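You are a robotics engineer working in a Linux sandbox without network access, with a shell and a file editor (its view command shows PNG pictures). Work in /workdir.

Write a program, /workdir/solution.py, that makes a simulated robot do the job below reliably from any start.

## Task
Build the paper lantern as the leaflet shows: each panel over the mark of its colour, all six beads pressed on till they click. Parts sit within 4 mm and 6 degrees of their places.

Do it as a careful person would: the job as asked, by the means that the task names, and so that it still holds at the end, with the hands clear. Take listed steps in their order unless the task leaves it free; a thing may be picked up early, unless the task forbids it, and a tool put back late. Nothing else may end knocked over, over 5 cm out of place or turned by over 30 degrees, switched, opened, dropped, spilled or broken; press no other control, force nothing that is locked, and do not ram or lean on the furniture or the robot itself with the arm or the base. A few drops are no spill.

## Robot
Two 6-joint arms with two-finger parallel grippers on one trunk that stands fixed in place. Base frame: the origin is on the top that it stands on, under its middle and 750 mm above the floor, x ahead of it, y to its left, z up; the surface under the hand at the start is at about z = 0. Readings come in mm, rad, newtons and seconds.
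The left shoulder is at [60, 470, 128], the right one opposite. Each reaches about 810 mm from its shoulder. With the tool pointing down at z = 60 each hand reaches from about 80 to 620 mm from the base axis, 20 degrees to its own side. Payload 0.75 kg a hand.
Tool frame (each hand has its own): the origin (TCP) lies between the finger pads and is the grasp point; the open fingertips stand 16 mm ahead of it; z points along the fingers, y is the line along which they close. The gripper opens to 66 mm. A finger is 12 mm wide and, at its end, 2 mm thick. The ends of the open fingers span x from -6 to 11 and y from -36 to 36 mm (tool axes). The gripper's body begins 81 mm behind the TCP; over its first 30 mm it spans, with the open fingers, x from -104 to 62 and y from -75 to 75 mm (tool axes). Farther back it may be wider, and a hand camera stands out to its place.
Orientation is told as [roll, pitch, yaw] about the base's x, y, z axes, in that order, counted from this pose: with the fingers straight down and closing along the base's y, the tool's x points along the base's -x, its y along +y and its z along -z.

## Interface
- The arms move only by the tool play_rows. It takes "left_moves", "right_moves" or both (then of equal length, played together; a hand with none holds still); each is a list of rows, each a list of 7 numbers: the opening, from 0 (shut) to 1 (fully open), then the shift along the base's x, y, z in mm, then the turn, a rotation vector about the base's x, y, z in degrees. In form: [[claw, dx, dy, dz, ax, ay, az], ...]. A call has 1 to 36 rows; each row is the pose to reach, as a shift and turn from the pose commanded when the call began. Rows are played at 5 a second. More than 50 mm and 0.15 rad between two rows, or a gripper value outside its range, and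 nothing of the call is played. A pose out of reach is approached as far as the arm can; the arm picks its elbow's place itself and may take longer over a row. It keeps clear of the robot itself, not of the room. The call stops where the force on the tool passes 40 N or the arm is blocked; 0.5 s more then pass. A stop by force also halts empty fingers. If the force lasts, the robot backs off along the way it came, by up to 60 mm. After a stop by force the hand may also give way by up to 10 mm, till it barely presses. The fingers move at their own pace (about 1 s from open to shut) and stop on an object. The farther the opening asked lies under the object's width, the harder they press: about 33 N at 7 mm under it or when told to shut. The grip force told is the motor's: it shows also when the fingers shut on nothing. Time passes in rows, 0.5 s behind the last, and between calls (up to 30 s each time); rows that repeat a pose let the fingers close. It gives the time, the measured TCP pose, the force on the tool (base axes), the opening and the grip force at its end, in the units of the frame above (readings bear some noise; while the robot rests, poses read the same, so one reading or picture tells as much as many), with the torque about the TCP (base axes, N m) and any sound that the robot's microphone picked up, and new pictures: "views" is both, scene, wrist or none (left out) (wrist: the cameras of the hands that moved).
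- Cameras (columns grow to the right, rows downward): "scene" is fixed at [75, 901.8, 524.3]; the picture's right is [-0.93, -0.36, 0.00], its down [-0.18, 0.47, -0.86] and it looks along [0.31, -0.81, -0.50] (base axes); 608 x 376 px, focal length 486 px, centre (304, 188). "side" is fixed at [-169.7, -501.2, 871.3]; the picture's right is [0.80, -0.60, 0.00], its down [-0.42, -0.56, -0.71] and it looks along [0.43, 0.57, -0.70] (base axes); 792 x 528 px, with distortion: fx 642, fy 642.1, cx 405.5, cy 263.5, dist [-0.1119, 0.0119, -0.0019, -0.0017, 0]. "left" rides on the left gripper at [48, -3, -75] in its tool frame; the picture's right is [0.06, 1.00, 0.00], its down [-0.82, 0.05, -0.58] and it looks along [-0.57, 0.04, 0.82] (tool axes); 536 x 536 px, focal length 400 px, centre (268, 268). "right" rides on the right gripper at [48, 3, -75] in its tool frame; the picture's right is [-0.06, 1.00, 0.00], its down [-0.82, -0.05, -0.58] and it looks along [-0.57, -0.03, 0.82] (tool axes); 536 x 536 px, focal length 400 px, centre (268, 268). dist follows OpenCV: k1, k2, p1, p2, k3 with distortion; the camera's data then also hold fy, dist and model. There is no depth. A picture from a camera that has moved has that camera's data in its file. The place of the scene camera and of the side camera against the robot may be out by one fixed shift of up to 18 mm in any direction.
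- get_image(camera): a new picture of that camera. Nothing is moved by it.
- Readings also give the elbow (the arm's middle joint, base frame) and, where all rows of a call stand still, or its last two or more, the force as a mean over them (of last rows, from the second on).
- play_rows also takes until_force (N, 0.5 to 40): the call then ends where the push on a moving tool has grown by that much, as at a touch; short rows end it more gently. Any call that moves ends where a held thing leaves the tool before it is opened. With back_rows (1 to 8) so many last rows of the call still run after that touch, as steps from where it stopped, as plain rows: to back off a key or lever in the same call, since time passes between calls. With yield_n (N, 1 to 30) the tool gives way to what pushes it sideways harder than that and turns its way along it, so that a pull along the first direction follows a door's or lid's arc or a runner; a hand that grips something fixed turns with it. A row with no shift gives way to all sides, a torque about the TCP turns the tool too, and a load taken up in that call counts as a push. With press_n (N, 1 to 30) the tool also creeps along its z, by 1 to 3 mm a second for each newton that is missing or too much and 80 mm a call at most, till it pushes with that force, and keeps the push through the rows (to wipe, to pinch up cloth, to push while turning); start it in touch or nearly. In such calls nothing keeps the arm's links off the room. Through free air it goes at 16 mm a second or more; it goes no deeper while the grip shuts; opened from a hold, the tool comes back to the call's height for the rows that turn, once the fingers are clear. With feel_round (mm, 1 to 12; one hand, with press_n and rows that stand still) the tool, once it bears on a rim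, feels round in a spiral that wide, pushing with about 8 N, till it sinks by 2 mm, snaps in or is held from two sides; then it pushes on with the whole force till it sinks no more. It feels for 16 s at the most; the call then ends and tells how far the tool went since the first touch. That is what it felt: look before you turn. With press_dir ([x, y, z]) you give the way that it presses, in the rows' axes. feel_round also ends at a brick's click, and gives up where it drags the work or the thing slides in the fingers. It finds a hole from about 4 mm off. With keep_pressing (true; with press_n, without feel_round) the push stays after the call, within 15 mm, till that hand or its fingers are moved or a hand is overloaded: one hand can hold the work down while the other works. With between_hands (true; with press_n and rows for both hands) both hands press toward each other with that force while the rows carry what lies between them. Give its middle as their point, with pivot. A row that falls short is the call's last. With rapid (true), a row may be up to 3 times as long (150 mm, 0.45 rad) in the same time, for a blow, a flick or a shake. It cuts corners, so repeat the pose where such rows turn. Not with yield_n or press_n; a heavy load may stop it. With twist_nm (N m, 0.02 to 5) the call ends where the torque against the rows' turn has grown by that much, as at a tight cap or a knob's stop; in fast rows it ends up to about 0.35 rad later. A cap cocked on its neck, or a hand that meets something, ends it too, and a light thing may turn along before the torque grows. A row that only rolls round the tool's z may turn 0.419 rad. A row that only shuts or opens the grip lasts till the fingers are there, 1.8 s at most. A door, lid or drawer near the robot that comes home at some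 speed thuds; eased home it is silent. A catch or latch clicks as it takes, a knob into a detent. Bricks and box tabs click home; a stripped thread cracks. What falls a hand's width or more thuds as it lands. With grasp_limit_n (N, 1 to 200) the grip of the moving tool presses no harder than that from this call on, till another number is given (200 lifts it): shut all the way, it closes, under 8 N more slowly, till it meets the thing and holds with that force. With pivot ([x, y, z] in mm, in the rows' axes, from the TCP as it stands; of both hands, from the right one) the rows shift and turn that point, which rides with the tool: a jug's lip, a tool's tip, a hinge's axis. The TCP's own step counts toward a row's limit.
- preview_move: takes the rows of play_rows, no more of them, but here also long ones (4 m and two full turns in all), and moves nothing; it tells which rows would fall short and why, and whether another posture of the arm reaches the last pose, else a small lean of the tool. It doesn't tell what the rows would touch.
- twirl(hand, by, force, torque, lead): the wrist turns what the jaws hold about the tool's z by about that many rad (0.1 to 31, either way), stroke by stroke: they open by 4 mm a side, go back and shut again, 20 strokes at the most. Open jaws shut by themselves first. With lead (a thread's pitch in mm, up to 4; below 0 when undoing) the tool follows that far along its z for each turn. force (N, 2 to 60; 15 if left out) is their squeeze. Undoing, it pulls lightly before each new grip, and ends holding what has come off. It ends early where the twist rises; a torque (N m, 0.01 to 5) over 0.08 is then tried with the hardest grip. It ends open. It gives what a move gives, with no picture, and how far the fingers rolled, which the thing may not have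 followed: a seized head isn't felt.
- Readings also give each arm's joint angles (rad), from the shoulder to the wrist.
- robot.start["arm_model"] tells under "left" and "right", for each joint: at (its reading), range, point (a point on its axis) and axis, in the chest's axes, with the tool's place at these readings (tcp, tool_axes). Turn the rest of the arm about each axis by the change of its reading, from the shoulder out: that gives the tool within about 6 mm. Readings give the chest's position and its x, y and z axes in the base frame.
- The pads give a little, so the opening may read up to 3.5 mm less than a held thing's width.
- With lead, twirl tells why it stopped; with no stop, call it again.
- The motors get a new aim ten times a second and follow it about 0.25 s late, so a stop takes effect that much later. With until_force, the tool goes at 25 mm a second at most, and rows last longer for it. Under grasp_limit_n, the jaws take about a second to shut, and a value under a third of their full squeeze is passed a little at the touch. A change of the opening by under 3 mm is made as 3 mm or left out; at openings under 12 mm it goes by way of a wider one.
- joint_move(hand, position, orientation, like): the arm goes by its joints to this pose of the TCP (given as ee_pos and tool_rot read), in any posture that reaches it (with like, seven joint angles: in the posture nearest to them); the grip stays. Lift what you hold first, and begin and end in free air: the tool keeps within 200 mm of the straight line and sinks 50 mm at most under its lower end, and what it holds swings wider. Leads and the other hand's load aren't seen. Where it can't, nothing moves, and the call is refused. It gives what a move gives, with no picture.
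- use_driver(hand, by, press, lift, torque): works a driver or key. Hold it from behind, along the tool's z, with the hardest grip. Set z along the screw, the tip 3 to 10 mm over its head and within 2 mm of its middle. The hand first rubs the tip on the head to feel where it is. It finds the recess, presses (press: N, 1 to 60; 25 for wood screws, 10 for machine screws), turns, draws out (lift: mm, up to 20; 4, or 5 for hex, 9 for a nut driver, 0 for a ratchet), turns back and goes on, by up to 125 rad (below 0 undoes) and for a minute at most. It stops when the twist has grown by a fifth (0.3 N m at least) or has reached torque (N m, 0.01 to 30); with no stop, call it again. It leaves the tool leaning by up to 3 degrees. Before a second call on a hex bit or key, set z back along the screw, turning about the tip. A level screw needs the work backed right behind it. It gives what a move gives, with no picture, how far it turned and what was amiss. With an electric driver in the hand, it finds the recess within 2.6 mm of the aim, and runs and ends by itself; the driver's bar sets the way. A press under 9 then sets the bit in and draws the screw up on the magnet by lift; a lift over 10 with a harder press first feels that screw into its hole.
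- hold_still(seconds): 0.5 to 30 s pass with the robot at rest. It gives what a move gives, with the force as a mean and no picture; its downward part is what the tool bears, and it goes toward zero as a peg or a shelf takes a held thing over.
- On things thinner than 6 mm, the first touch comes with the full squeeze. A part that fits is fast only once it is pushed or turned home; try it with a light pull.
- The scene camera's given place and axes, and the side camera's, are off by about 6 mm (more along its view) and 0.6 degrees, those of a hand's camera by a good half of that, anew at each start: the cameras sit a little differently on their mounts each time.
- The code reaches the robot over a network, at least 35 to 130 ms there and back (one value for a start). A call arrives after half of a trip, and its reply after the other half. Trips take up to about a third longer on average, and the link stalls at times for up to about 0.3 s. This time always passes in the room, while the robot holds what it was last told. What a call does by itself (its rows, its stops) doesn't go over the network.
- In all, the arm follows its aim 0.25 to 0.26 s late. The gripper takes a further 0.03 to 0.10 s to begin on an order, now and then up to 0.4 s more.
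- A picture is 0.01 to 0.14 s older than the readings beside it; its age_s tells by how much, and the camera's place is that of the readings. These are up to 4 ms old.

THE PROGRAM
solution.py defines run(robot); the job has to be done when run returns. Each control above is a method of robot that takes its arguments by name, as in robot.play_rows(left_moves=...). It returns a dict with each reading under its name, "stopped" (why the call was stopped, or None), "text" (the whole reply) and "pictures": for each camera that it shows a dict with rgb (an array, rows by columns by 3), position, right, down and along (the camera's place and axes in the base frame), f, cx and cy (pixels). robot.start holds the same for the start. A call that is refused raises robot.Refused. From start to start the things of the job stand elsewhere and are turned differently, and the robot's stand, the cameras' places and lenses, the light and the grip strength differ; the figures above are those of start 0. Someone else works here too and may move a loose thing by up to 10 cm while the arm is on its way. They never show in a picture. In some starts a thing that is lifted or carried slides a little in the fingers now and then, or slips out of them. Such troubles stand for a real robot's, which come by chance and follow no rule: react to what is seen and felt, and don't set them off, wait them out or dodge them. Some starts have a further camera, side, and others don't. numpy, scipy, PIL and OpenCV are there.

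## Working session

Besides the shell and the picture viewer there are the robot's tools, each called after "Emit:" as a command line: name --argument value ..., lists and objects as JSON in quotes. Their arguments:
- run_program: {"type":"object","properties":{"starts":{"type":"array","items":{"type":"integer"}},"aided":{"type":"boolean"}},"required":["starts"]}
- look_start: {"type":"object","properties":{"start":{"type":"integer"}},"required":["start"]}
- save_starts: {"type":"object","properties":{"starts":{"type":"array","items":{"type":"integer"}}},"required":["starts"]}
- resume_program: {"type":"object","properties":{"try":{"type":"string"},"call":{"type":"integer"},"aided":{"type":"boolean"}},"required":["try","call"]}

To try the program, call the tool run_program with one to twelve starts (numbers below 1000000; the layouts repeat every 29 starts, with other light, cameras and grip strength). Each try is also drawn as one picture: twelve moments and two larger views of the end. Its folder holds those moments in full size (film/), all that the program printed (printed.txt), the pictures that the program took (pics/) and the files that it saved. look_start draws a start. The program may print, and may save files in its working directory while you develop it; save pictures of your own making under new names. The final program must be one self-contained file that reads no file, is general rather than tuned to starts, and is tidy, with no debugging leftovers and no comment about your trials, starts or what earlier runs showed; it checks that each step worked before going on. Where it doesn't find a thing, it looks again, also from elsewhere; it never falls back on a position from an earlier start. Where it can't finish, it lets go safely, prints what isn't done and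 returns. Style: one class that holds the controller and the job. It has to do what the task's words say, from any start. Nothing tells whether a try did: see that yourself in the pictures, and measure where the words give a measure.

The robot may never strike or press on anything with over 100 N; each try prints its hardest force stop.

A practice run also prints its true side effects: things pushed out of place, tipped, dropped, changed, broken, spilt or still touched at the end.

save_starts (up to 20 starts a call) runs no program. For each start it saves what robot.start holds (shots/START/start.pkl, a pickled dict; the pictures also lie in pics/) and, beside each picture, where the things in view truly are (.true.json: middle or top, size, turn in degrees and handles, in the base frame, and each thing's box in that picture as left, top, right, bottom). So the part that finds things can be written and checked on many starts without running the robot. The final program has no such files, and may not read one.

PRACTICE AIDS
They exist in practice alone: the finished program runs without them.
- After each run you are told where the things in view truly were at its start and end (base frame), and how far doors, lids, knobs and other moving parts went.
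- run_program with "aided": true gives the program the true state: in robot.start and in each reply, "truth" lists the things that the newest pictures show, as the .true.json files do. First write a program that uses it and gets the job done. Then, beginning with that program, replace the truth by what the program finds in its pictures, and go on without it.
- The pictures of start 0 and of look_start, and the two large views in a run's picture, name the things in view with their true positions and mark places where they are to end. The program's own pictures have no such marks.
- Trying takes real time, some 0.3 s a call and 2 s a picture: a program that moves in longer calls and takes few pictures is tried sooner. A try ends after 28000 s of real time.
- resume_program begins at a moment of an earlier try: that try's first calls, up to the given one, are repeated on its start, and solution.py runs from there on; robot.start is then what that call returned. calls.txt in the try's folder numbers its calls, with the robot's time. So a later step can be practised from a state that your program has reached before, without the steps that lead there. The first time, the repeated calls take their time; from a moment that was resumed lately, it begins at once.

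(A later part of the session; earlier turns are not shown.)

```bash
cd /workdir && wc -l src/*.py lantern.py && cat src/f_job.py
```

```text
   256 src/a_head.py
   475 src/b_vision.py
   543 src/c_control.py
   203 src/d_find.py
   305 src/e_hand.py
   315 src/f_job.py
     4 src/z_tail.py
  2101 lantern.py
  4202 total

    # ------------------------------------------------------------ the steps

    def on_base(self, seats):
        return [self.base.frame @ seat for seat in seats]

    def vacant(self, kind, places):
        """Of these places on the base, the one without such a part that is farthest from the left shoulder."""
        taken = [part.seat[:2, 3] for part in self.seated(kind)]
        places = [place for place in places if all(np.linalg.norm(place[:2] - spot) > 25 for spot in taken)]
        return max(places, key=lambda place: np.linalg.norm(apply(self.base.frame, place) - self.shoulder(self.left)))

    def find(self, kind, survey, colour=None):
        """The loose part of a kind that is nearest to the base, or another after a failure; looks if none is known."""
        for look in (False, True):
            if look:
                survey()
            parts = [part for part in self.loose(kind) if part.colour == colour]
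            if parts:
                parts.sort(key=lambda part: (part.faint,
                                             apart(part.frame, self.base.frame) * (1 + tilt_of(part.frame) / 45)))
                return parts[self.failures // 2 % len(parts)]
        raise RuntimeError(f"no {kind} found")

    def set_post(self):
        arm = self.left
        hole = self.vacant("post", [POST_CIRCLE * level(k * np.pi / 3) + HOLE_FLOOR * UP for k in range(6)])
        seats = [yawed(turn, hole) for turn in ALL_ROUND]
        if not arm.held:
            post = self.find("post", self.survey_posts)
            if tilt_of(post.frame) > 15:
                self.take_fallen_post(post, self.on_base(seats))
            else:
                holds = [(lean / 2, all_round(round_grasp(136, lean, 16))) for lean in (0, 10, 20)]
                self.take(arm, post, self.plan(arm, post, holds, self.on_base(seats))[1], 60, 45)
        looks = [(300, 0, 55)] if tilt_of(arm.hold) < 155 else []
        self.leave(arm, self.put(arm, seats, *looks))
        if looks:
            self.park(self.right)

    def set_candle(self):
        arm = self.left
        seats = [yawed(turn, BASE_TOP * UP) for turn in np.radians(np.arange(0, 360, 5))]
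        if not arm.held:
            holds = [(cost, all_round(round_grasp(46, lean, 16, 0))) for cost, lean in enumerate((22, 30, -15))]
            self.take_upright(self.find("candle", self.survey_board), holds, self.on_base(seats), 60)
        self.leave(arm, self.put(arm, seats))

    def set_roof(self):
        seats = [yawed(k * np.pi / 3, (HOLE_FLOOR + POST_SHOULDER) * UP) for k in range(6)]
        if not self.left.held and not self.right.held:
            self.park(self.left)
            self.survey_roof()
            self.survey_panels()
            holds = [(lean / 4, all_round(round_grasp(37, lean, 16, 0))) for lean in range(0, 70, 10)]
            plans = [(*self.plan(arm, self.roof, holds, self.on_base(seats)), arm) for arm in self.arms]
            _, grasp, arm = max(plans, key=lambda plan: plan[0])
            self.take(arm, self.roof, grasp, 70, 40)
        arm = self.left if self.left.held else self.right
        self.leave(arm, self.put(arm, seats, (350, -20, 55), (350, 25, 55)))
        self.park(self.right)
        views = self.see(self.left, self.roof.frame[:3, 3], (230, -40, 25), (230, 40, 25))
        fit = self.fit(self.roof, views, None, (7, 4, 2), (0.05, 0.05, 0.02, 3, 3, 9))
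        self.roof.seat, self.roof.frame = inverse(self.base.frame) @ fit.frame, fit.frame

    def set_bead(self):
        arm = self.left
        pin = self.vacant("bead", [apply(self.roof.seat, POST_CIRCLE * level(k * np.pi / 3) + ROOF_THICK * UP)
                                   for k in range(6)])
        seats = [yawed(turn, pin) for turn in ALL_ROUND]
        if not arm.held:
            holds = [(abs(lean) / 4, all_round(round_grasp(5, lean, 0), 5)) for lean in (0, 10, 20, -10, -20)]
            self.take_upright(self.find("bead", self.survey_board), holds, self.on_base(seats), 45)
        wanted = self.clicks + 1
        seat, bead = self.put(arm, seats), arm.held
        self.press_home(arm, (14, 20, 26, 32), wanted)
        self.leave(arm, seat)
        if self.clicks < wanted:
            self.thumb(bead, (22, 32))
        if len(self.seated("bead")) == 6:
            self.press_beads()

    def press_home(self, arm, forces, wanted):
        """Presses harder and harder till so many beads have clicked."""
        for force in forces:
            if self.clicks < wanted:
                self.push(arm, force)

    def thumb(self, bead, forces):
        """Presses on top of a bead with the shut fingertips."""
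        arm, wanted = self.left, self.clicks + 1
        holds = [(lean / 4, all_round(round_grasp(19, lean, 0))) for lean in (0, 10, 20)]
        touch = self.plan(arm, bead, holds, None)[1]
        if touch is None:
            raise RuntimeError("no room to press the bead")
        arm.claw = KINDS["bead"].spread / OPENING
        self.go(arm, raised(bead.frame @ touch, 40))
        tool = self.locate(bead, [self.look(arm)], (0.01, 0.01, 0.01, 4, 4, 1)).frame @ touch
        self.grip(arm, 0)
        self.settle(arm, raised(tool, 6), -UP, 16 * UP)
        self.slide(arm, raised(tool, -1), step=3.0, touching=True)
        self.press_home(arm, forces, wanted)
        self.slide(arm, raised(tool, 40))
        self.grip(arm, KINDS["bead"].spread)

    def press_beads(self):
        """Presses on one bead after the other till all have clicked."""
        for forces, bead in itertools.product(((22, 32), (38, 46)), self.seated("bead")):
            if self.clicks < 6:
                self.thumb(bead, forces)
        if self.clicks < 6:
            raise RuntimeError("a bead does not click")

    def set_panel(self):
        colour = ("red", "yellow", "green")[len(self.seated("panel")) // 2]
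        place = self.vacant("panel", [SLOT_APOTHEM * level(side_angle(side)) for side in range(6)
                                      if self.colours[side] == colour])
        if not self.left.held and not self.right.held:
            self.park(self.left)
            self.take_panel(colour)
        if self.left.held and (self.left.pinch is not KINDS["panel"] or self.left.hold[2, 2] > -0.85):
            self.hand_over(self.left, EDGE, [grasp for _, grasps in self.edge_holds() for grasp in grasps])
        if self.right.held:
            self.hand_over(self.right, KINDS["panel"], [self.tab_grasp(offset, 15, 0.0, 4) for offset in (12, 15, 4)])
        self.insert_panel(np.arctan2(place[1], place[0]))

    # ------------------------------------------------------------ panels

    @staticmethod
    def tab_grasp(offset, lean, roll, depth):
        """A hand on a panel's tab, this far along it and leaning out over the nearer end."""
        return backed(tool_pose((0, offset, 143), -np.sign(offset) * np.pi / 2, np.radians(lean), roll), 16 - depth)

    @staticmethod
    def edge_holds():
        """Costs and grasps on a long edge of a panel."""
        return [(16 + abs(lean - 90) / 10 + abs(height - 70) / 10,
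                 [backed(tool_pose((0, -12, height), np.pi / 2, np.radians(lean), roll), 16) for roll in (np.pi, 0)])
                for height in (70, 45, 95) for lean in (90, 110, 70, 130, 50)]

    @staticmethod
    def wide_holds(cost, heights, depths, leans):
        """Costs and grasps across a panel's width, with the fingertips so deep beyond its middle."""
        return [(cost - depth + abs(lean - 90) / 10,
                 [backed(tool_pose(height * UP, 0, np.radians(lean), roll), 16 - depth)
                  for height in heights for roll in (0, np.pi)]) for depth in depths for lean in leans]

    def take_panel(self, colour):
        """Takes a panel of this colour: by a corner of its tab or, if it has fallen, wherever there is room."""
        self.find("panel", self.survey_panels, colour)
        ways = ((KINDS["panel"], [(abs(lean - 50), [self.tab_grasp(-21, lean, np.pi, 11)]) for lean in (50, 58, 44)]),
                (EDGE, self.edge_holds()), (TAB_ENDS, self.wide_holds(24, [150], (8, 4, 0), range(45, 136, 15))),
                (SIDES, self.wide_holds(30, (115, 70, 25), (7, 3, 1), range(60, 121, 15))))
        panels, plans = [panel for panel in self.loose("panel") if panel.colour == colour], []
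        for panel, turn, arm, (pinch, holds) in itertools.product(panels, (0, np.pi), self.arms, ways):
            if pinch is KINDS["panel"] or tilt_of(panel.frame) > 12:
                frame, panel.frame, panel.pinch = panel.frame, panel.frame @ yawed(turn), pinch
                score, grasp = self.plan(arm, panel, holds, None)
                luck = self.random.normal(0, 4) * (self.failures > 1)
                plans.append((score - 15 * (arm is self.left) + luck, grasp, arm, panel, panel.frame, pinch))
                panel.frame = frame
        _, grasp, arm, panel, panel.frame, panel.pinch = max(plans, key=lambda plan: plan[0])
        self.take(arm, panel, grasp, 50, 45)

    def meeting_pose(self, giver, grasp):
        """The panel's pose at which both hands have most room, the other one with this grasp; or None."""
        taker, other, best, best_score = self.other(giver), inverse(giver.hold), None, 10.0
        across = unit(grasp[:3, 2] - other[:3, 2]) * np.sign(self.shoulder(giver)[1])
        up = -unit(grasp[:3, 2] + other[:3, 2])
        between = pose([np.cross(across, up), across, up]) @ pose(None, -(grasp[:3, 3] + other[:3, 3]) / 2)
        for x, y, z, turn, roll in itertools.product((150, 200, 250), (-110, -60, -10, 40), (300, 340),
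                                                     (-0.4, -0.2, 0, 0.2, 0.4), (0.3, 0, -0.3)):
            frame = yawed(turn, (x, y, z)) @ pose(rotation((roll, 0, 0))) @ between
            postures = [self.posture(giver, frame @ other, spare=2.0), self.posture(taker, frame @ grasp, spare=2.0)]
            if all(q is not None for q in postures):
                room = min(self.clearances(giver, postures[0]).min(),
                           self.room(taker, self.balls(taker, postures[1])).min(), 35)
                score = room + 10 * min(q[2] for q in postures) - 5 * sum(abs(q[3]) for q in postures)
                if score > best_score:
                    best, best_score = frame, score
        return best

    def hand_over(self, giver, pinch, grasps):
        """Passes the panel to the other hand, which takes it with the first of these grasps that has room."""
        taker, panel = self.other(giver), giver.held
        self.park(taker)

        def room(option):
            grasp, hold = option
            theirs = placed_balls(hand_balls(round(giver.pinch.spread)), inverse(hold))
            ours = np.vstack([placed_balls(hand_balls(round(pinch.spread)), backed(grasp, back))
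                              for back in (0, 25, 55)])
            return min((cdist(ours[:, :3], theirs[:, :3]) - ours[:, 3:] - theirs[:, 3]).min(), 3)

        options = [(grasp, giver.hold @ yawed(turn)) for grasp in grasps for turn in (0, np.pi)]
        for grasp, giver.hold in sorted((option for option in options if room(option) > -2), key=room, reverse=True):
            frame = self.meeting_pose(giver, grasp)
            if frame is not None:
                break
        else:
            raise RuntimeError("no room to pass the panel over")
        self.go(giver, frame @ inverse(giver.hold))
        taker.claw, panel.pinch = pinch.spread / OPENING, pinch
        self.go(taker, backed(panel.frame @ grasp, 55))
        fit = self.locate(panel, [self.look(taker)], (0.03, 0.05, 0.03, 4, 4, 4), backed(self.tool(giver), -12))
        if fit.share < 0.3:
            raise RuntimeError(f"the {taker.name} camera does not see the panel")
        giver.hold, panel.frame = inverse(self.tool(giver)) @ fit.frame, fit.frame
        self.close_on(taker, panel, fit.frame @ grasp)
        self.release(giver, -60 * self.tool(giver)[:3, 2])
        self.grip(giver, OPENING)

    def way_in(self, angle, flip, lean):
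        """A panel's poses from over a slot to its seat, leaning out of its plane at first.

        One corner goes in first and is drawn against its end of the slot, which leaves room for the other."""
        slot = (self.roof.frame @ yawed(angle - np.round(yaw_of(self.roof.seat) * 3 / np.pi) * np.pi / 3)
                @ yawed(flip, (SLOT_APOTHEM, 0, ROOF_THICK)))
        return [slot @ pose(rotation((0, np.radians(lean) * max(1 - depth / 90, 0), 0)))
                @ pose(rotation((-np.radians(tip), 0, 0)), (0, along, -depth))
                for depth, along, tip in ((-44, -6, 12), (-24, -6, 12), (-14, -3, 12), (-2, 3, 12), (2.5, 4.5, 4),
                                          (9, 4, 3), (17, 1, 1), (40, 0, 0), (65, 0, 0), (90, 0, 0), (120, 0, 0),
                                          (137, 0, 0))]

    def glide(self, arm, frames, step):
        """Takes what is held through these poses, in touch with things; False if it stays behind."""
        path = [arm.q]
        for frame in frames:
            path += self.line(arm, frame @ inverse(arm.hold), path[-1], step) or path[-1:]
        return self.follow(arm, path[1:], touching=True) and arm.held.frame[2, 3] - frames[-1][2, 3] < 4.5

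    def insert_panel(self, angle):
        """Slides the panel down through the roof's slot at this angle into the base's."""
        arm, panel = self.left, self.left.held
        scores = {(flip, lean): self.fitness(arm, [frame @ inverse(arm.hold) for frame in way[:1] + way[6:-1]],
                                             panel)[0] - abs(lean) / 3
                  for flip in (0, np.pi) for lean in range(-16, 17, 4) for way in [self.way_in(angle, flip, lean)]}
        manner = max(scores, key=scores.get)
        self.go(arm, self.way_in(angle, *manner)[0] @ inverse(arm.hold))
        for _ in range(3):
            self.slide(arm, self.way_in(angle, *manner)[1] @ inverse(arm.hold))
            self.aim(arm, (300, 35, 62), (300, -20, 62))
            way = self.way_in(angle, *manner)
            self.settle(arm, way[2] @ inverse(arm.hold), unit((way[3] - way[2])[:3, 3]), arm.hold[:3, 3], within=0.8)
            if self.glide(arm, way[3:7], 2.5):
                break
        else:
            self.slide(arm, way[0] @ inverse(arm.hold))
            raise RuntimeError("the panel does not enter the roof")
        self.glide(arm, way[7:-1], 10.0)
        pivot = way[-1] @ pose(None, 137 * UP)
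        for across, along in itertools.product((0, 2.5, -2.5), (-1, 1.5, -3.5, 4, -6)):
            swing = pivot @ pose(rotation((along / 128, -across / 128, 0))) @ inverse(pivot)
            if self.glide(arm, [swing @ way[-2], swing @ way[-1]], 5.0):
                return self.leave(arm, inverse(self.base.frame) @ way[-1])
            self.glide(arm, [swing @ way[-2]], 5.0)
        self.glide(arm, way[-3::-1], 10.0)
        raise RuntimeError("the panel does not enter the base")

    # ------------------------------------------------------------ the job

    def missing(self):
        """The steps of the leaflet that are not done yet, in their order."""
        steps = (("post", 6, self.set_post), ("candle", 1, self.set_candle), ("roof", 1, self.set_roof),
                 ("bead", 6, self.set_bead), ("panel", 6, self.set_panel))
        return ([(kind, step) for kind, count, step in steps if len(self.seated(kind)) < count]
                + [("click", self.press_beads)] * (self.clicks < 6))

    def recover(self, kind):
        """After a failed step: raises the hands, and doubts where the parts of that kind and the base are."""
        for arm in self.arms:
            self.send(arm, [arm.command])
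            room = self.clearances(arm, arm.q)
            path = self.line(arm, raised(self.tool(arm), 60)) or self.line(arm, raised(self.tool(arm), 30))
            if room.min() < 50 and path and self.clearances(arm, path[-1])[0] > min(room[0], 10):
                self.follow(arm, path)
            if not arm.held and arm.claw < 1:
                self.grip(arm, OPENING)
        if self.left.held and kind in ("bead", "candle") and self.failures % 2 == 0:
            self.put_back(self.left)
        if not self.left.held and not self.right.held:
            self.forget([part for part in self.loose(kind) if part is not self.roof])
        if self.calibrated and (self.doubted or self.failures == 3):
            self.find_lantern()

    def finish(self):
        """Sets down what a hand still holds, clears the hands and tells what is not done."""
        for arm in self.arms:
            try:
                if arm.held:
                    self.put_back(arm)
                self.park(arm)
            except self.troubles as trouble:
                self.report(trouble)
        undone = [f"the {kind}" + "s" * (kind not in ("candle", "roof")) for kind, _ in self.missing()]
        print("Not done: " + ", ".join(undone) if undone else "The lantern is built.")

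    def build(self):
        while self.missing() and self.failures < 8:
            kind, step = self.missing()[0]
            try:
                if self.failures:
                    self.recover(kind)
                if not self.calibrated:
                    self.start_up()
                    self.survey_base()
                step()
                self.failures = 0
            except self.troubles as trouble:
                self.failures += 1
                self.report(trouble)
        self.finish()

    def report(self, trouble):
        print("Trouble:", trouble)
```

```bash
cd /workdir && cat src/e_hand.py src/d_find.py
```

```text
    # ------------------------------------------------------------ choosing grasps

    def fitness(self, arm, frames, part):
        """How good these poses of the open hand are: their room, of which the body wants more than the
        fingertips, less a little for a twisted wrist. Also gives their postures, the last first."""
        room, path, spread = np.inf, [None], part.pinch.spread
        for frame in frames:
            q = self.posture(arm, frame, path[-1]) if frame[2, 2] < -0.2 else None
            if q is None:
                return -np.inf, None
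            room = np.minimum(room, self.room(arm, self.balls(arm, q, spread, False), (part,)))
            if room.min() < 1:
                return -np.inf, None
            path.append(q)
        room -= np.r_[np.clip(-hand_balls(round(spread))[:, 2] / 10, 0, 8), np.full(8, 8)]
        return -3 * np.log(np.exp(-room / 3).sum() + 0.02) - abs(q[3]) - abs(q[5]), path[:0:-1]

    def ranked(self, arm, part, options, poses, least=-np.inf):
        """Yields the fitness and the option for those whose poses the hand can take, the best first.

        Those that the robot only just allows come last."""
        rated = sorted(((*self.fitness(arm, poses(option), part), option) for option in options),
                       key=lambda item: -item[0])
        tight = []
        for score, path, option in rated:
            if score > least and self.allowed(arm, path, part.pinch.spread, 2):
                if self.allowed(arm, path, part.pinch.spread, 8):
                    yield score, option
                else:
                    tight.append((score + POOR, option))
        yield from tight

    def best_seat(self, arm, part, hold, seats):
        """The fitness and the pose of the best of these seats for a part that is held so."""
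        above = KINDS[part.kind].above
        rises = np.linspace(0, above, int(above / 20) + 1)
        return next(self.ranked(arm, part, seats, lambda seat: [raised(seat @ inverse(hold), rise) for rise in rises]),
                    (-np.inf, None))

    def plan(self, arm, part, holds, seats):
        """The fitness and the pose, in the part's frame, of the best grasp that fits one of the seats.

        holds are pairs of a cost and the grasps that have it."""
        def approach(grasp):
            frames = [backed(part.frame @ grasp, back) for back in (0, 20, 50)]
            return frames + [raised(frames[-1], 50)]

        best_score, best = -np.inf, None
        for cost, grasps in sorted(holds, key=lambda item: item[0]):
            if 8 - cost < best_score:
                break
            grasps = self.ranked(arm, part, grasps, approach, best_score + cost)
            for score, grasp in itertools.islice(grasps, 3):
                if score - cost < best_score:
                    break
                if seats is not None:
                    score = min(score, self.best_seat(arm, part, inverse(grasp), seats)[0])
                if score - cost > best_score:
                    best_score, best = score - cost, grasp
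        return best_score, best

    # ------------------------------------------------------------ taking and placing

    def take(self, arm, part, grasp, hover, lift):
        """Looks at the part once more, grips it and lifts it."""
        if grasp is None:
            raise RuntimeError(f"no room to take the {part.kind}")
        arm.claw = part.pinch.spread / OPENING
        over = backed(part.frame @ grasp, hover)
        path = self.route(arm, over)
        if path is None:
            self.go(arm, raised(over, 50))
        self.travel(arm, path or self.line(arm, over))
        views = [self.look(arm)]
        fit = self.locate(part, views, (0.02, 0.02, 0.01, 6, 6, 0.5))
        if not self.is_shown(part, views, fit):
            self.decoys.append(part.frame[:3, 3])
            raise RuntimeError(f"the {part.kind} is not where it was")
        part.frame = part.origin = fit.frame
        self.close_on(arm, part, part.frame @ grasp)
        self.slide(arm, raised(self.tool(arm), lift), step=10.0)

    def close_on(self, arm, part, tool):
        """Brings the open fingers around a part and grips it."""
        self.settle(arm, backed(tool, 16), tool[:3, 2], within=1.1)
        self.slide(arm, tool, step=3.0, touching=True)
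        arrived = not self.reply["stopped"] and apart(self.tool(arm), tool) < part.pinch.play
        if not arrived or abs(self.grip(arm, 0) + 1.5 - part.pinch.width) > min(4.5, part.pinch.width / 2):
            self.grip(arm, part.pinch.spread)
            self.slide(arm, backed(tool, 45))
            raise RuntimeError(f"the fingers missed the {part.kind}")
        miss = apply(inverse(tool), self.tool(arm)[:3, 3])
        arm.held, arm.pinch, arm.hold = part, part.pinch, shifted(inverse(tool) @ part.frame, -miss * (1, 0, 1))

    def check_hold(self, arm, views):
        """Measures how the part sits in the fingers, between which it may have turned or slid down."""
        part, first, fits = arm.held, arm.held.frame, []
        for sunk, again in itertools.product((0, 7, 14, 21), (False, True)):
            part.frame = fits[-1].frame if again else raised(first, -sunk)
            fits.append(self.locate(part, views, (0.03, 0.06, 0.03, 4, 1, 4), backed(self.tool(arm), -12)))
            if fits[-1].share > 0.42:
                break
        part.frame = max(fits, key=lambda fit: fit.good * (1 - apart(fit.frame, first) / 100)).frame
        arm.hold = inverse(self.tool(arm)) @ part.frame

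    def register(self, view, least):
        """How far the lantern lies in this view from where it is thought to be; None if too little of it fits."""
        landmark, slack = (self.seated("roof") or [self.base])[0], (1e-4, 1e-4, 0.01, 3, 3, 0.7)
        pixels = view["f"] / apart(view["cam"], landmark.frame)
        fit = self.fit(landmark, [view], None, (max(4 * pixels, 5), max(2 * pixels, 3), 3, 2), slack)
        if fit.share < 0.35:
            fit = max(fit, self.locate(landmark, [view], slack), key=lambda fit: fit.good)
        if fit.looked > 35 and fit.share < least:
            return None
        return fit.frame @ inverse(landmark.frame) if fit.good > 20 else np.eye(4)

    def aligned(self, views):
        """Those views that show the lantern, with their cameras placed by it."""
        shifts = [self.register(view, 0.18) for view in views]
        return [{**view, "cam": inverse(shift) @ view["cam"]} for view, shift in zip(views, shifts) if shift is not None]

    def aim(self, arm, *looks):
        """Measures where the lantern and the held part are, with these looks of the other hand too."""
        target = raised(arm.held.frame, -70 if arm.held is self.roof else 0)[:3, 3]
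        others, own = self.see(self.other(arm), target, *looks), self.look(arm)
        shift = self.register(own, 0.28)
        if shift is None:
            self.doubted = True
            raise RuntimeError("the lantern is not where it was")
        self.move_lantern(shift @ self.base.frame)
        self.check_hold(arm, [own] + self.aligned(others))

    def lower(self, arm, seat):
        """Lowers what is held to its seat; False if it catches."""
        tool, engage = seat @ inverse(arm.hold), KINDS[arm.held.kind].engage
        self.settle(arm, raised(tool, engage + 4), -UP, arm.hold[:3, 3], within=0.8)
        for height in sorted({max(engage - 8, -1.5), -1.5}, reverse=True):
            moved = self.slide(arm, raised(tool, height), step=5.0, touching=True)
            if not moved or arm.held.frame[2, 3] - seat[2, 3] > max(height, 0) + 4:
                self.slide(arm, raised(tool, engage + 15))
                return False
        return True

    def put(self, arm, seats, *looks):
        """Sets what is held on the best of these seats on the base, and gives that seat.

        Where it catches, it is tried a little to each side."""
        part, kind = arm.held, KINDS[arm.held.kind]
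        seat = self.best_seat(arm, part, arm.hold, self.on_base(seats))[1]
        if seat is None:
            raise RuntimeError(f"no room to place the {part.kind}")
        self.go(arm, raised(seat @ inverse(arm.hold), kind.above))
        if kind.above > kind.engage + 40:
            self.slide(arm, raised(seat @ inverse(arm.hold), kind.engage + 25))
        seat = inverse(self.base.frame) @ seat
        for attempt in range(6):
            self.aim(arm, *looks)
            if self.lower(arm, shifted(self.base.frame @ seat, 1.2 * (attempt > 0) * level(0.8 * np.pi * attempt))):
                return seat
        self.slide(arm, raised(self.base.frame @ seat @ inverse(arm.hold), kind.above))
        raise RuntimeError(f"the {part.kind} does not go on")

    def push(self, arm, force, width=None):
        """Presses down with the fingertips with this force, sets the fingers to the width if given, and lets up."""
        tool, jacobian, _ = self.chain(arm, arm.q + arm.offsets)
        jacobian = lever(apply(tool, FINGERTIP), tool[:3, 3]) @ jacobian
        torque = jacobian[3:].T @ (0.04 * level(self.bearing(arm, tool[:3, 3])) - UP)
        rest = arm.q + arm.sag
        self.send(arm, [rest + torque * force * share / STIFFNESS + np.sign(torque.round()) * BAND * min(1, 3 * share)
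                        for share in (0.2, 0.4, 0.6, 0.8, 1, 1, 1)])
        if width:
            self.grip(arm, width)
        self.send(arm, self.swing(arm, arm.command, rest, 10.0) + [rest])
        arm.lead = np.zeros(6)

    def release(self, arm, way):
        """Opens the fingers and draws them off what they held."""
        tool, arm.held = self.tool(arm), None
        if arm.opening < arm.pinch.spread - 3:
            self.grip(arm, arm.pinch.spread)
        self.slide(arm, shifted(tool, way), step=12.0)

    def leave(self, arm, seat):
        """Lets go of a part that is on its seat."""
        part = arm.held
        part.seat, part.frame = seat, self.base.frame @ seat
        if part.kind == "bead":
            self.let_bead_go(arm)
        self.release(arm, max(55, KINDS[part.kind].above) * UP)
        self.verify(arm, part)

    def let_bead_go(self, arm):
        """Opens the fingers while they press down, until the bead stays behind when they rise."""
        bead, arm.held = arm.held, None
        for _ in range(4):
            self.push(arm, 12, 24)
            self.grip(arm, 30)
            tool, search = self.tool(arm), ((16, 10, 6, 3, 2), (0.01, 0.01, 0.01, 4, 4, 0.3))
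            frame = self.fit(bead, [self.look(arm)], None, *search).frame
            self.slide(arm, raised(tool, 12), step=5.0)
            view = self.look(arm)
            stayed, came = (self.fit(bead, [view], shift @ frame, *search).share
                            for shift in (np.eye(4), self.tool(arm) @ inverse(tool)))
            if stayed > came:
                return
            self.slide(arm, tool, step=5.0, touching=True)
            self.grip(arm, 0)
        self.push(arm, 20, 40)

    def verify(self, arm, part):
        """Looks whether a part is on its seat, if need be from two more sides; if not, it is forgotten."""
        views = [self.look(arm)]
        for looks in ((), ((220, -45, 35), (220, 45, 35))):
            views += self.aligned(self.see(arm, apply(part.frame, SHAPES[part.kind][-1][:, 2].max() * UP), *looks))
            fit = self.locate(part, views, (0.02, 0.02, 0.02, 3, 3, 2))
            if fit.share > 0.3 and apart(fit.frame, part.frame) < 5:
                return
        self.forget([part])
        raise RuntimeError(f"the {part.kind} is not on its seat")

    # ------------------------------------------------------------ parts that lie awkwardly

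    def spare_seats(self, part, lying):
        """Poses for a part at the clearest place on the board; lying, it can be stood up from there."""
        places = apply(self.board.frame, list(itertools.product(range(-125, 126, 25), range(-80, 81, 20), [BOARD_TOP])))
        room = np.min([distance(other.shape, other.frame, places + 12 * UP) for other in self.parts
                       if other is not part and other is not self.board], 0)
        reach = np.linalg.norm(places[:, :2] - self.shoulder(self.left)[:2], axis=1)
        place, kind = places[np.argmax(np.minimum(room, 70) - np.abs(reach - 320) / 6)], KINDS[part.kind]
        if not lying:
            return [yawed(turn, place) for turn in ALL_ROUND]
        tipped = pose(rotation((0, np.pi / 2, 0)), (-kind.middle, 0, kind.width / 2))
        again = round_grasp(kind.middle, 50, -1 if part.kind == "post" else 4)
        seats = [seat for seat in (yawed(turn, place) @ tipped for turn in ALL_ROUND)
                 if self.room(self.left, placed_balls(SKINS[part.kind], seat), (part, self.board)).min() > 4]
        seats = self.ranked(self.left, part, seats, lambda seat: [backed(seat @ again, back) for back in (0, 50)])
        return [seat @ yawed(roll) for _, seat in itertools.islice(seats, 6) for roll in ALL_ROUND]

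    def set_down(self, arm, seats):
        """Puts what is held down in one of these poses and lets go; a little higher if the fingers want room."""
        part = arm.held
        for lift in (0, 2, 4, 7):
            seat = self.best_seat(arm, part, arm.hold, [raised(seat, lift) for seat in seats])[1]
            if seat is not None:
                break
        else:
            raise RuntimeError(f"no room to set the {part.kind} down")
        self.go(arm, raised(seat @ inverse(arm.hold), 35))
        self.check_hold(arm, [self.look(arm)])
        tool = seat @ inverse(arm.hold)
        self.settle(arm, raised(tool, 10), -UP, within=2.5)
        self.slide(arm, raised(tool, -2), step=4.0, touching=True)
        part.frame = raised(seat, -lift)
        self.release(arm, -45 * tool[:3, 2])

    def put_back(self, arm):
        """Sets what is held down where it was taken from or, if it stands by itself, at a clear place."""
        part = arm.held
        self.set_down(arm, [part.origin] + (self.spare_seats(part, False) if part.kind in ("bead", "candle") else []))

    def rearrange(self, part):
        """Moves a part to a clear place: upright if it can stand and be stood up at once, else lying."""
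        middle, depth = KINDS[part.kind].middle, 10 if part.kind == "candle" else 3.5
        across = [(abs(lean) / 20, all_round(round_grasp(middle, lean, depth))) for lean in range(-130, 131, 10)]
        ways = [(across, True)] if part.kind == "post" else [(across, False), (across, True)]
        if part.kind == "bead":
            as_upright = inverse(part.frame) @ pose(None, apply(part.frame, middle * UP) - middle * UP)
            anyhow = [(abs(lean) / 20 + cost,
                       [as_upright @ grasp for grasp in all_round(round_grasp(middle, lean, depth, off), 5)])
                      for lean in range(-50, 51, 10) for off in (FINGERTIP[0], 0)
                      for cost, depth in ((1, 3), (3, 1.5), (7, -0.5), (14, -2.5))]
            ways += [(anyhow, lying) for lying in (False, True) if lying or tilt_of(part.frame) < 25]
        plans = []
        for holds, lying in ways:
            if all(plan[0] < POOR for plan in plans):
                seats = self.spare_seats(part, lying)
                plans.append((*self.plan(self.left, part, holds, seats), seats))
        _, grasp, seats = max(plans, key=lambda plan: plan[0])
        self.take(self.left, part, grasp, 45, 35)
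        self.set_down(self.left, seats)

    def take_upright(self, part, holds, seats, hover):
        """Takes a bead or the candle for one of the seats, after rearranging it if need be."""
        for _ in range(5):
            if not self.identify(part):
                raise RuntimeError(f"the {part.kind} is not where it was")
            score, grasp = self.plan(self.left, part, holds, seats) if tilt_of(part.frame) < 25 else (-np.inf, None)
            if score > POOR or (grasp is not None and self.failures % 2):
                return self.take(self.left, part, grasp, hover, 35)
            self.rearrange(part)
        raise RuntimeError(f"the {part.kind} does not stand up")

    def take_fallen_post(self, post, seats):
        """Takes a lying post slantwise and with the fingertips well down, after turning it round if need be."""
        for survey in (self.survey_board, self.survey_roof, self.survey_panels):
            survey()
        holds = [(16 - depth + (lean - height) / 20, all_round(round_grasp(height, lean, depth, 0)))
                 for lean in (30, 45, 60, 72) for depth in (10, 6, 3, 1, -1) for height in (130, 105)]
        for _ in range(2):
            grasp = self.plan(self.left, post, holds, seats)[1]
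            if grasp is not None:
                return self.take(self.left, post, backed(grasp, -2), 60, 45)
            self.rearrange(post)
        raise RuntimeError("no room to take the post")

    # ------------------------------------------------------------ finding the parts

    def park(self, arm):
        side = np.sign(self.shoulder(arm)[1])
        self.go(arm, tool_pose((300, 400 * side, 360 if arm.held else 300), 0.0))
        if not arm.held and arm.claw < 1:
            self.grip(arm, OPENING)

    def beside_base(self, x, y):
        """Where a search begins: at x, and y to the left of the base; elsewhere after failures."""
        return (x, self.base.frame[1, 3] + y, 0) + 70 * (self.failures > 1) * level(2.4 * self.failures)

    def start_up(self):
        """Raises the hands and learns where their cameras ride."""
        for arm in self.arms:
            self.send(arm, [arm.command] * 2)
            self.look(arm)
        self.park(self.right)
        self.park(self.left)

    def survey_base(self):
        """Finds the base, and calibrates both arms on it."""
        for middle in ((260, 160, 20), (300, 60, 20), (300, 280, 20), (380, 160, 20)):
            if any(self.sight_base(view) for view in self.see(self.left, middle, (400, 0, 15))):
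                break
        else:
            raise RuntimeError("base not found")
        self.floors["middle"] = 30.0
        looks = ((self.left, ((260, 0, 5), (250, 60, 25, 40), (250, 70, 20, -30), (300, 0, 45), (250, -60, 25, 30),
                              (260, -70, 15, -50), (210, 0, 10))),
                 (self.right, ((300, 0, 45), (330, -25, 45, 40), (330, 25, 45, -40))))
        for arm, arm_looks in looks:
            seen = sum(self.sight_base(view) for look in arm_looks
                       for view in self.see(arm, apply(self.base.frame, 20 * UP), look))
            self.park(arm)
            if seen <= len(arm_looks) / 2:
                raise RuntimeError(f"the {arm.name} camera does not see the base")
        self.calibrated = True

    def find_lantern(self):
        """Looks for the lantern again; a hand that holds something looks past its fingertips."""
        top = (self.seated("roof") or [self.base])[0]
        for arm in self.arms:
            self.park(arm)
        for arm in self.arms:
            views = (view for turn, slant in ((0, 15), (40, 35), (-40, 35))
                     for view in self.see(arm, top.frame[:3, 3], (360, turn, slant, 0, 0.45 if arm.held else 0.12)))
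            seen = any(self.sight_base(view) if top is self.base else self.sight_roof(view, top.frame[:3, 3])
                       for view in views)
            self.park(arm)
            if seen:
                break
        self.doubted = False

    def survey_posts(self):
        """Finds the posts that stand in their cups."""
        self.forget(self.loose("post"))
        wanted = 6 - len(self.seated("post"))
        middle = self.beside_base(430, 265) + BOARD_TOP * UP
        self.floors["left"] = 175.0
        views = self.see(self.left, middle + 72 * UP, (340, 0, 35), (330, 45, 35), (330, -45, 35))
        guesses = scan(views, functools.partial(outline, SHAPES["post"], spacing=8), pose(None, middle), (100, 160))
        for score, frame in guesses[:20]:
            fit = fit_pose(views, post_model, frame, (4, 2), (0.02, 0.02, 0.001, 9, 9, 3))
            posts = self.loose("post")
            if len(posts) < wanted and score + fit.share > 1.0 and all(apart(frame, post.frame) > 35 for post in posts):
                self.add_part("post", fit.frame)
                self.forget([cup for cup in self.loose("cup") if apart(cup.frame, fit.frame) < 30])
                self.add_part("cup", pose(None, (*fit.frame[:2, 3], BOARD_TOP)))
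        if len(self.loose("post")) < wanted and self.fell.any():
            self.search_fallen("post")
        if len(self.loose("post")) == wanted:
            self.floors["left"] = 85.0

    def survey_board(self):
        """Finds the board and the places near it that look like the candle and the beads."""
        self.forget(self.loose("candle") + self.loose("bead"))
        self.floors["left"] = 85.0
        middle = self.beside_base(320, 270)
        looks = ((-110, -110, 30, 12), (-120, 20, 0, -10), (-100, 150, -30, 12), (60, 150, 0, 12), (0, 0, 0, 12),
                 (60, -110, 0, 12))
        views = [view for x, y, turn, slant in looks
                 for view in self.see(self.left, middle + (x, y, 10), (330, turn, slant, 0, 0.2))]
        about = self.board.frame[:3, 3] if self.board else middle + (20, 0, 0)
        guesses = [scan(views, MODELS["board"][::3], yawed(turn, about), (60, 80), 3.0)[0]
                   for turn in (-0.07, -0.035, 0, 0.035, 0.07)]
        fit = self.fit(self.board, views, max(guesses, key=lambda guess: guess[0])[1], (8, 4, 2),
                       (1e-4, 1e-4, 0.1, 20, 20, 0.1), MODELS["board"])
        if fit.share < 0.3:
            raise RuntimeError("board not found")
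        self.board = self.board or self.add_part("board", fit.frame)
        self.board.frame = fit.frame
        for kind, wanted, radius, height in (("candle", 1, 19, 35), ("bead", 6, 9, 14)):
            found = spots(views, kind, middle + height * UP, (220, 260), radius, self.hidden)
            found = sorted(((score - self.doubt(spot), spot) for score, spot in found), key=lambda item: -item[0])
            for score, spot in found[:wanted - len(self.seated(kind))]:
                self.add_part(kind, pose(None, spot - KINDS[kind].middle * UP)).faint = score < 0.3
        self.floors["left"] = 30.0

    def doubt(self, spot):
        """How much a find here is to be doubted: on a cup or an earlier false find, at the lantern or the leaflet."""
        decoys = np.array(self.decoys + [cup.frame[:3, 3] for cup in self.loose("cup")])
        at_lantern = np.linalg.norm(spot[:2] - self.base.frame[:2, 3]) < 130
        return 0.3 * ((cdist([spot[:2]], decoys[:, :2]) < 18).sum() + at_lantern + (spot[0] > 520))

    def identify(self, part):
        """Looks closely at a candle or a bead for how it stands or lies; False if none is there."""
        is_bead, kind = part.kind == "bead", KINDS[part.kind]
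        spot, near = apply(part.frame, kind.middle * UP), 150 if is_bead else 200
        views = self.see(self.left, spot, (near, 0, 12), (near, -60, 42), (near, 60, 42))
        if not views:
            return False
        if np.ptp([view["cam"][:3, 3] for view in views], axis=0).max() < near / 2:
            views += self.see(self.left, spot, (near, 0, -30))
        spot = meeting(views, part.kind, spot, kind.width / 2)
        axes = tipped_axes((1.5, 10), (2.2, 8), (2.8, 3)) if is_bead else tipped_axes((0.26, 4), (1.57, 12))
        for give in (9, 0.3):
            starts = [pointing(axis, spot - kind.middle * axis) for axis in axes]
            starts += [pointing(axis, spot * (1, 1, 0) + (4 + kind.middle) * UP - kind.middle * axis)
                       for axis in axes if axis[2] > 0.9]
            fits = [self.fit(part, views, start, (12, 8, 5, 3, 2, 2), (0.3, 0.3, 0.3, 9, 9, give), about=pose(None, spot))
                    for start in starts]
            fit = max(fits, key=lambda fit: fit.share + is_bead * 0.2 * hole_evidence(views, fit.frame))
            sunk, spot = -apply(fit.frame, part.shape[0])[:, 2].min(), apply(fit.frame, kind.middle * UP)
            if sunk < 1.5:
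                break
            spot = on_level(views[0], project(views[0], spot), spot[2] + sunk)
        if is_bead and tilt_of(fit.frame) < 14:
            fit = self.fit(part, views, pose(None, fit.frame[:3, 3]), (4, 2, 2), (1e-4, 1e-4, 1e-4, 9, 9, 9))
        if not self.is_shown(part, views, fit):
            self.decoys.append(part.frame[:3, 3])
            return False
        part.frame = pointing(fit.frame[:3, 2], fit.frame[:3, 3])
        return True

    def survey_roof(self):
        """Finds the roof with the right hand's camera."""
        arm, seen = self.right, 0
        known = self.roof and self.failures < 2
        middle = self.roof.frame[:3, 3] if known else self.beside_base(225, -310) + BOARD_TOP * UP
        for look in ((380, 0, 12), (270, 0, 5), (270, 60, 20, 40), (270, -50, 25, -30), (270, -60, 15, 40),
                     (280, 10, 40)):
            if any(self.sight_roof(view, middle) for view in self.see(arm, middle + ROOF_THICK * UP, look)):
                middle, seen = self.roof.frame[:3, 3], seen + 1
        if seen < 3:
            raise RuntimeError("roof not found")

    def survey_panels(self):
        """Finds the panels that stand in their racks; if some are missing, it looks from further places."""
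        self.forget(self.loose("panel"))
        self.floors["right"] = 175.0
        self.park(self.right)
        for shift in ((0, 0, 0), (-40, 60, 0), (-40, -60, 0)):
            middle = self.beside_base(428, -290) + shift + BOARD_TOP * UP
            views = self.see(self.right, middle + 140 * UP, (250, 0, 25), (250, -45, 30), (250, 40, 30), (200, 0, 10))
            for frame, colour in find_panels(views, middle, (100, 140)):
                known = self.loose("panel") + self.seated("panel")
                if sum(panel.colour == colour for panel in known) < 2 and all(apart(frame, panel.frame) > 35
                                                                              for panel in known):
                    panel = self.add_part("panel", frame, colour)
                    panel.frame = self.fit(panel, views, None, (4, 2), (0.03, 0.03, 0.1, 4, 4, 1)).frame
                    self.forget([rack for rack in self.loose("rack") if apart(rack.frame, frame) < 30])
                    self.add_part("rack", frame)
            if len(self.loose("panel") + self.seated("panel")) == 6:
                break
        self.park(self.right)
        self.floors["right"] = 30.0
        for colour in dict.fromkeys(self.colours):
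            known = sum(panel.colour == colour for panel in self.loose("panel") + self.seated("panel"))
            if known < 2 and self.search_fallen("panel", colour) and known < 1:
                self.search_fallen("panel", colour)

    def search_fallen(self, kind, colour=None):
        """Searches the table for a post or a panel that does not stand, first where something last fell."""
        part = self.new_part(kind, np.eye(4), colour)
        places = sorted(map(np.array, itertools.product((170, 400), (-200, 0, 250, 500), [30])),
                        key=lambda place: np.linalg.norm(place - self.fell))
        for place in places:
            arm = self.left if place[1] > 0 else self.right
            views = [with_evidence(view, part, self.parts) for view in self.see(arm, place, (420, 0, 15), (420, 40, 30))]
            frame, share = fallen_pose(views, part, place, (170, 170, 25), self.random)
            found = share > 0.25 and self.identify_fallen(arm, part, frame[:3, 3])
            self.park(arm)
            if found:
                self.parts.append(part)
                return True
        return False

    def identify_fallen(self, arm, part, spot):
        """Looks closely for how a post or a panel lies at the spot; False if none is there."""
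        views = [with_evidence(view, part, self.parts)
                 for view in self.see(arm, spot, (320, 0, 10), (320, -50, 35), (320, 50, 35))]
        frame, share = fallen_pose(views, part, spot, (50, 50, 30), self.random)
        steps = [(turn, 0) for turn in (0, -0.15, 0.15)] + [(0, shift) for shift in (-8, 8)]
        starts = [frame @ pose(rotation((flip + turn, 0, 0))) @ pose(None, (shift - KINDS[part.kind].middle) * UP)
                  for turn, shift in steps for flip in (0, np.pi)]
        fit = max((self.fit(part, views, start, (12, 8, 5, 3, 2), (0.2, 0.2, 0.2, 9, 9, 9)) for start in starts),
                  key=lambda fit: fit.share * min(fit.good / 150, 1) + 0.15 * ends_shown(views, part, fit.frame))
        part.frame = raised(fit.frame, max(0, -apply(fit.frame, np.vstack(part.shape))[:, 2].min()))
        if part.kind == "post":
            part.frame = pointing(part.frame[:3, 2], part.frame[:3, 3])
        return share > 0.25 and fit.share > 0.38 and fit.good > 70
```

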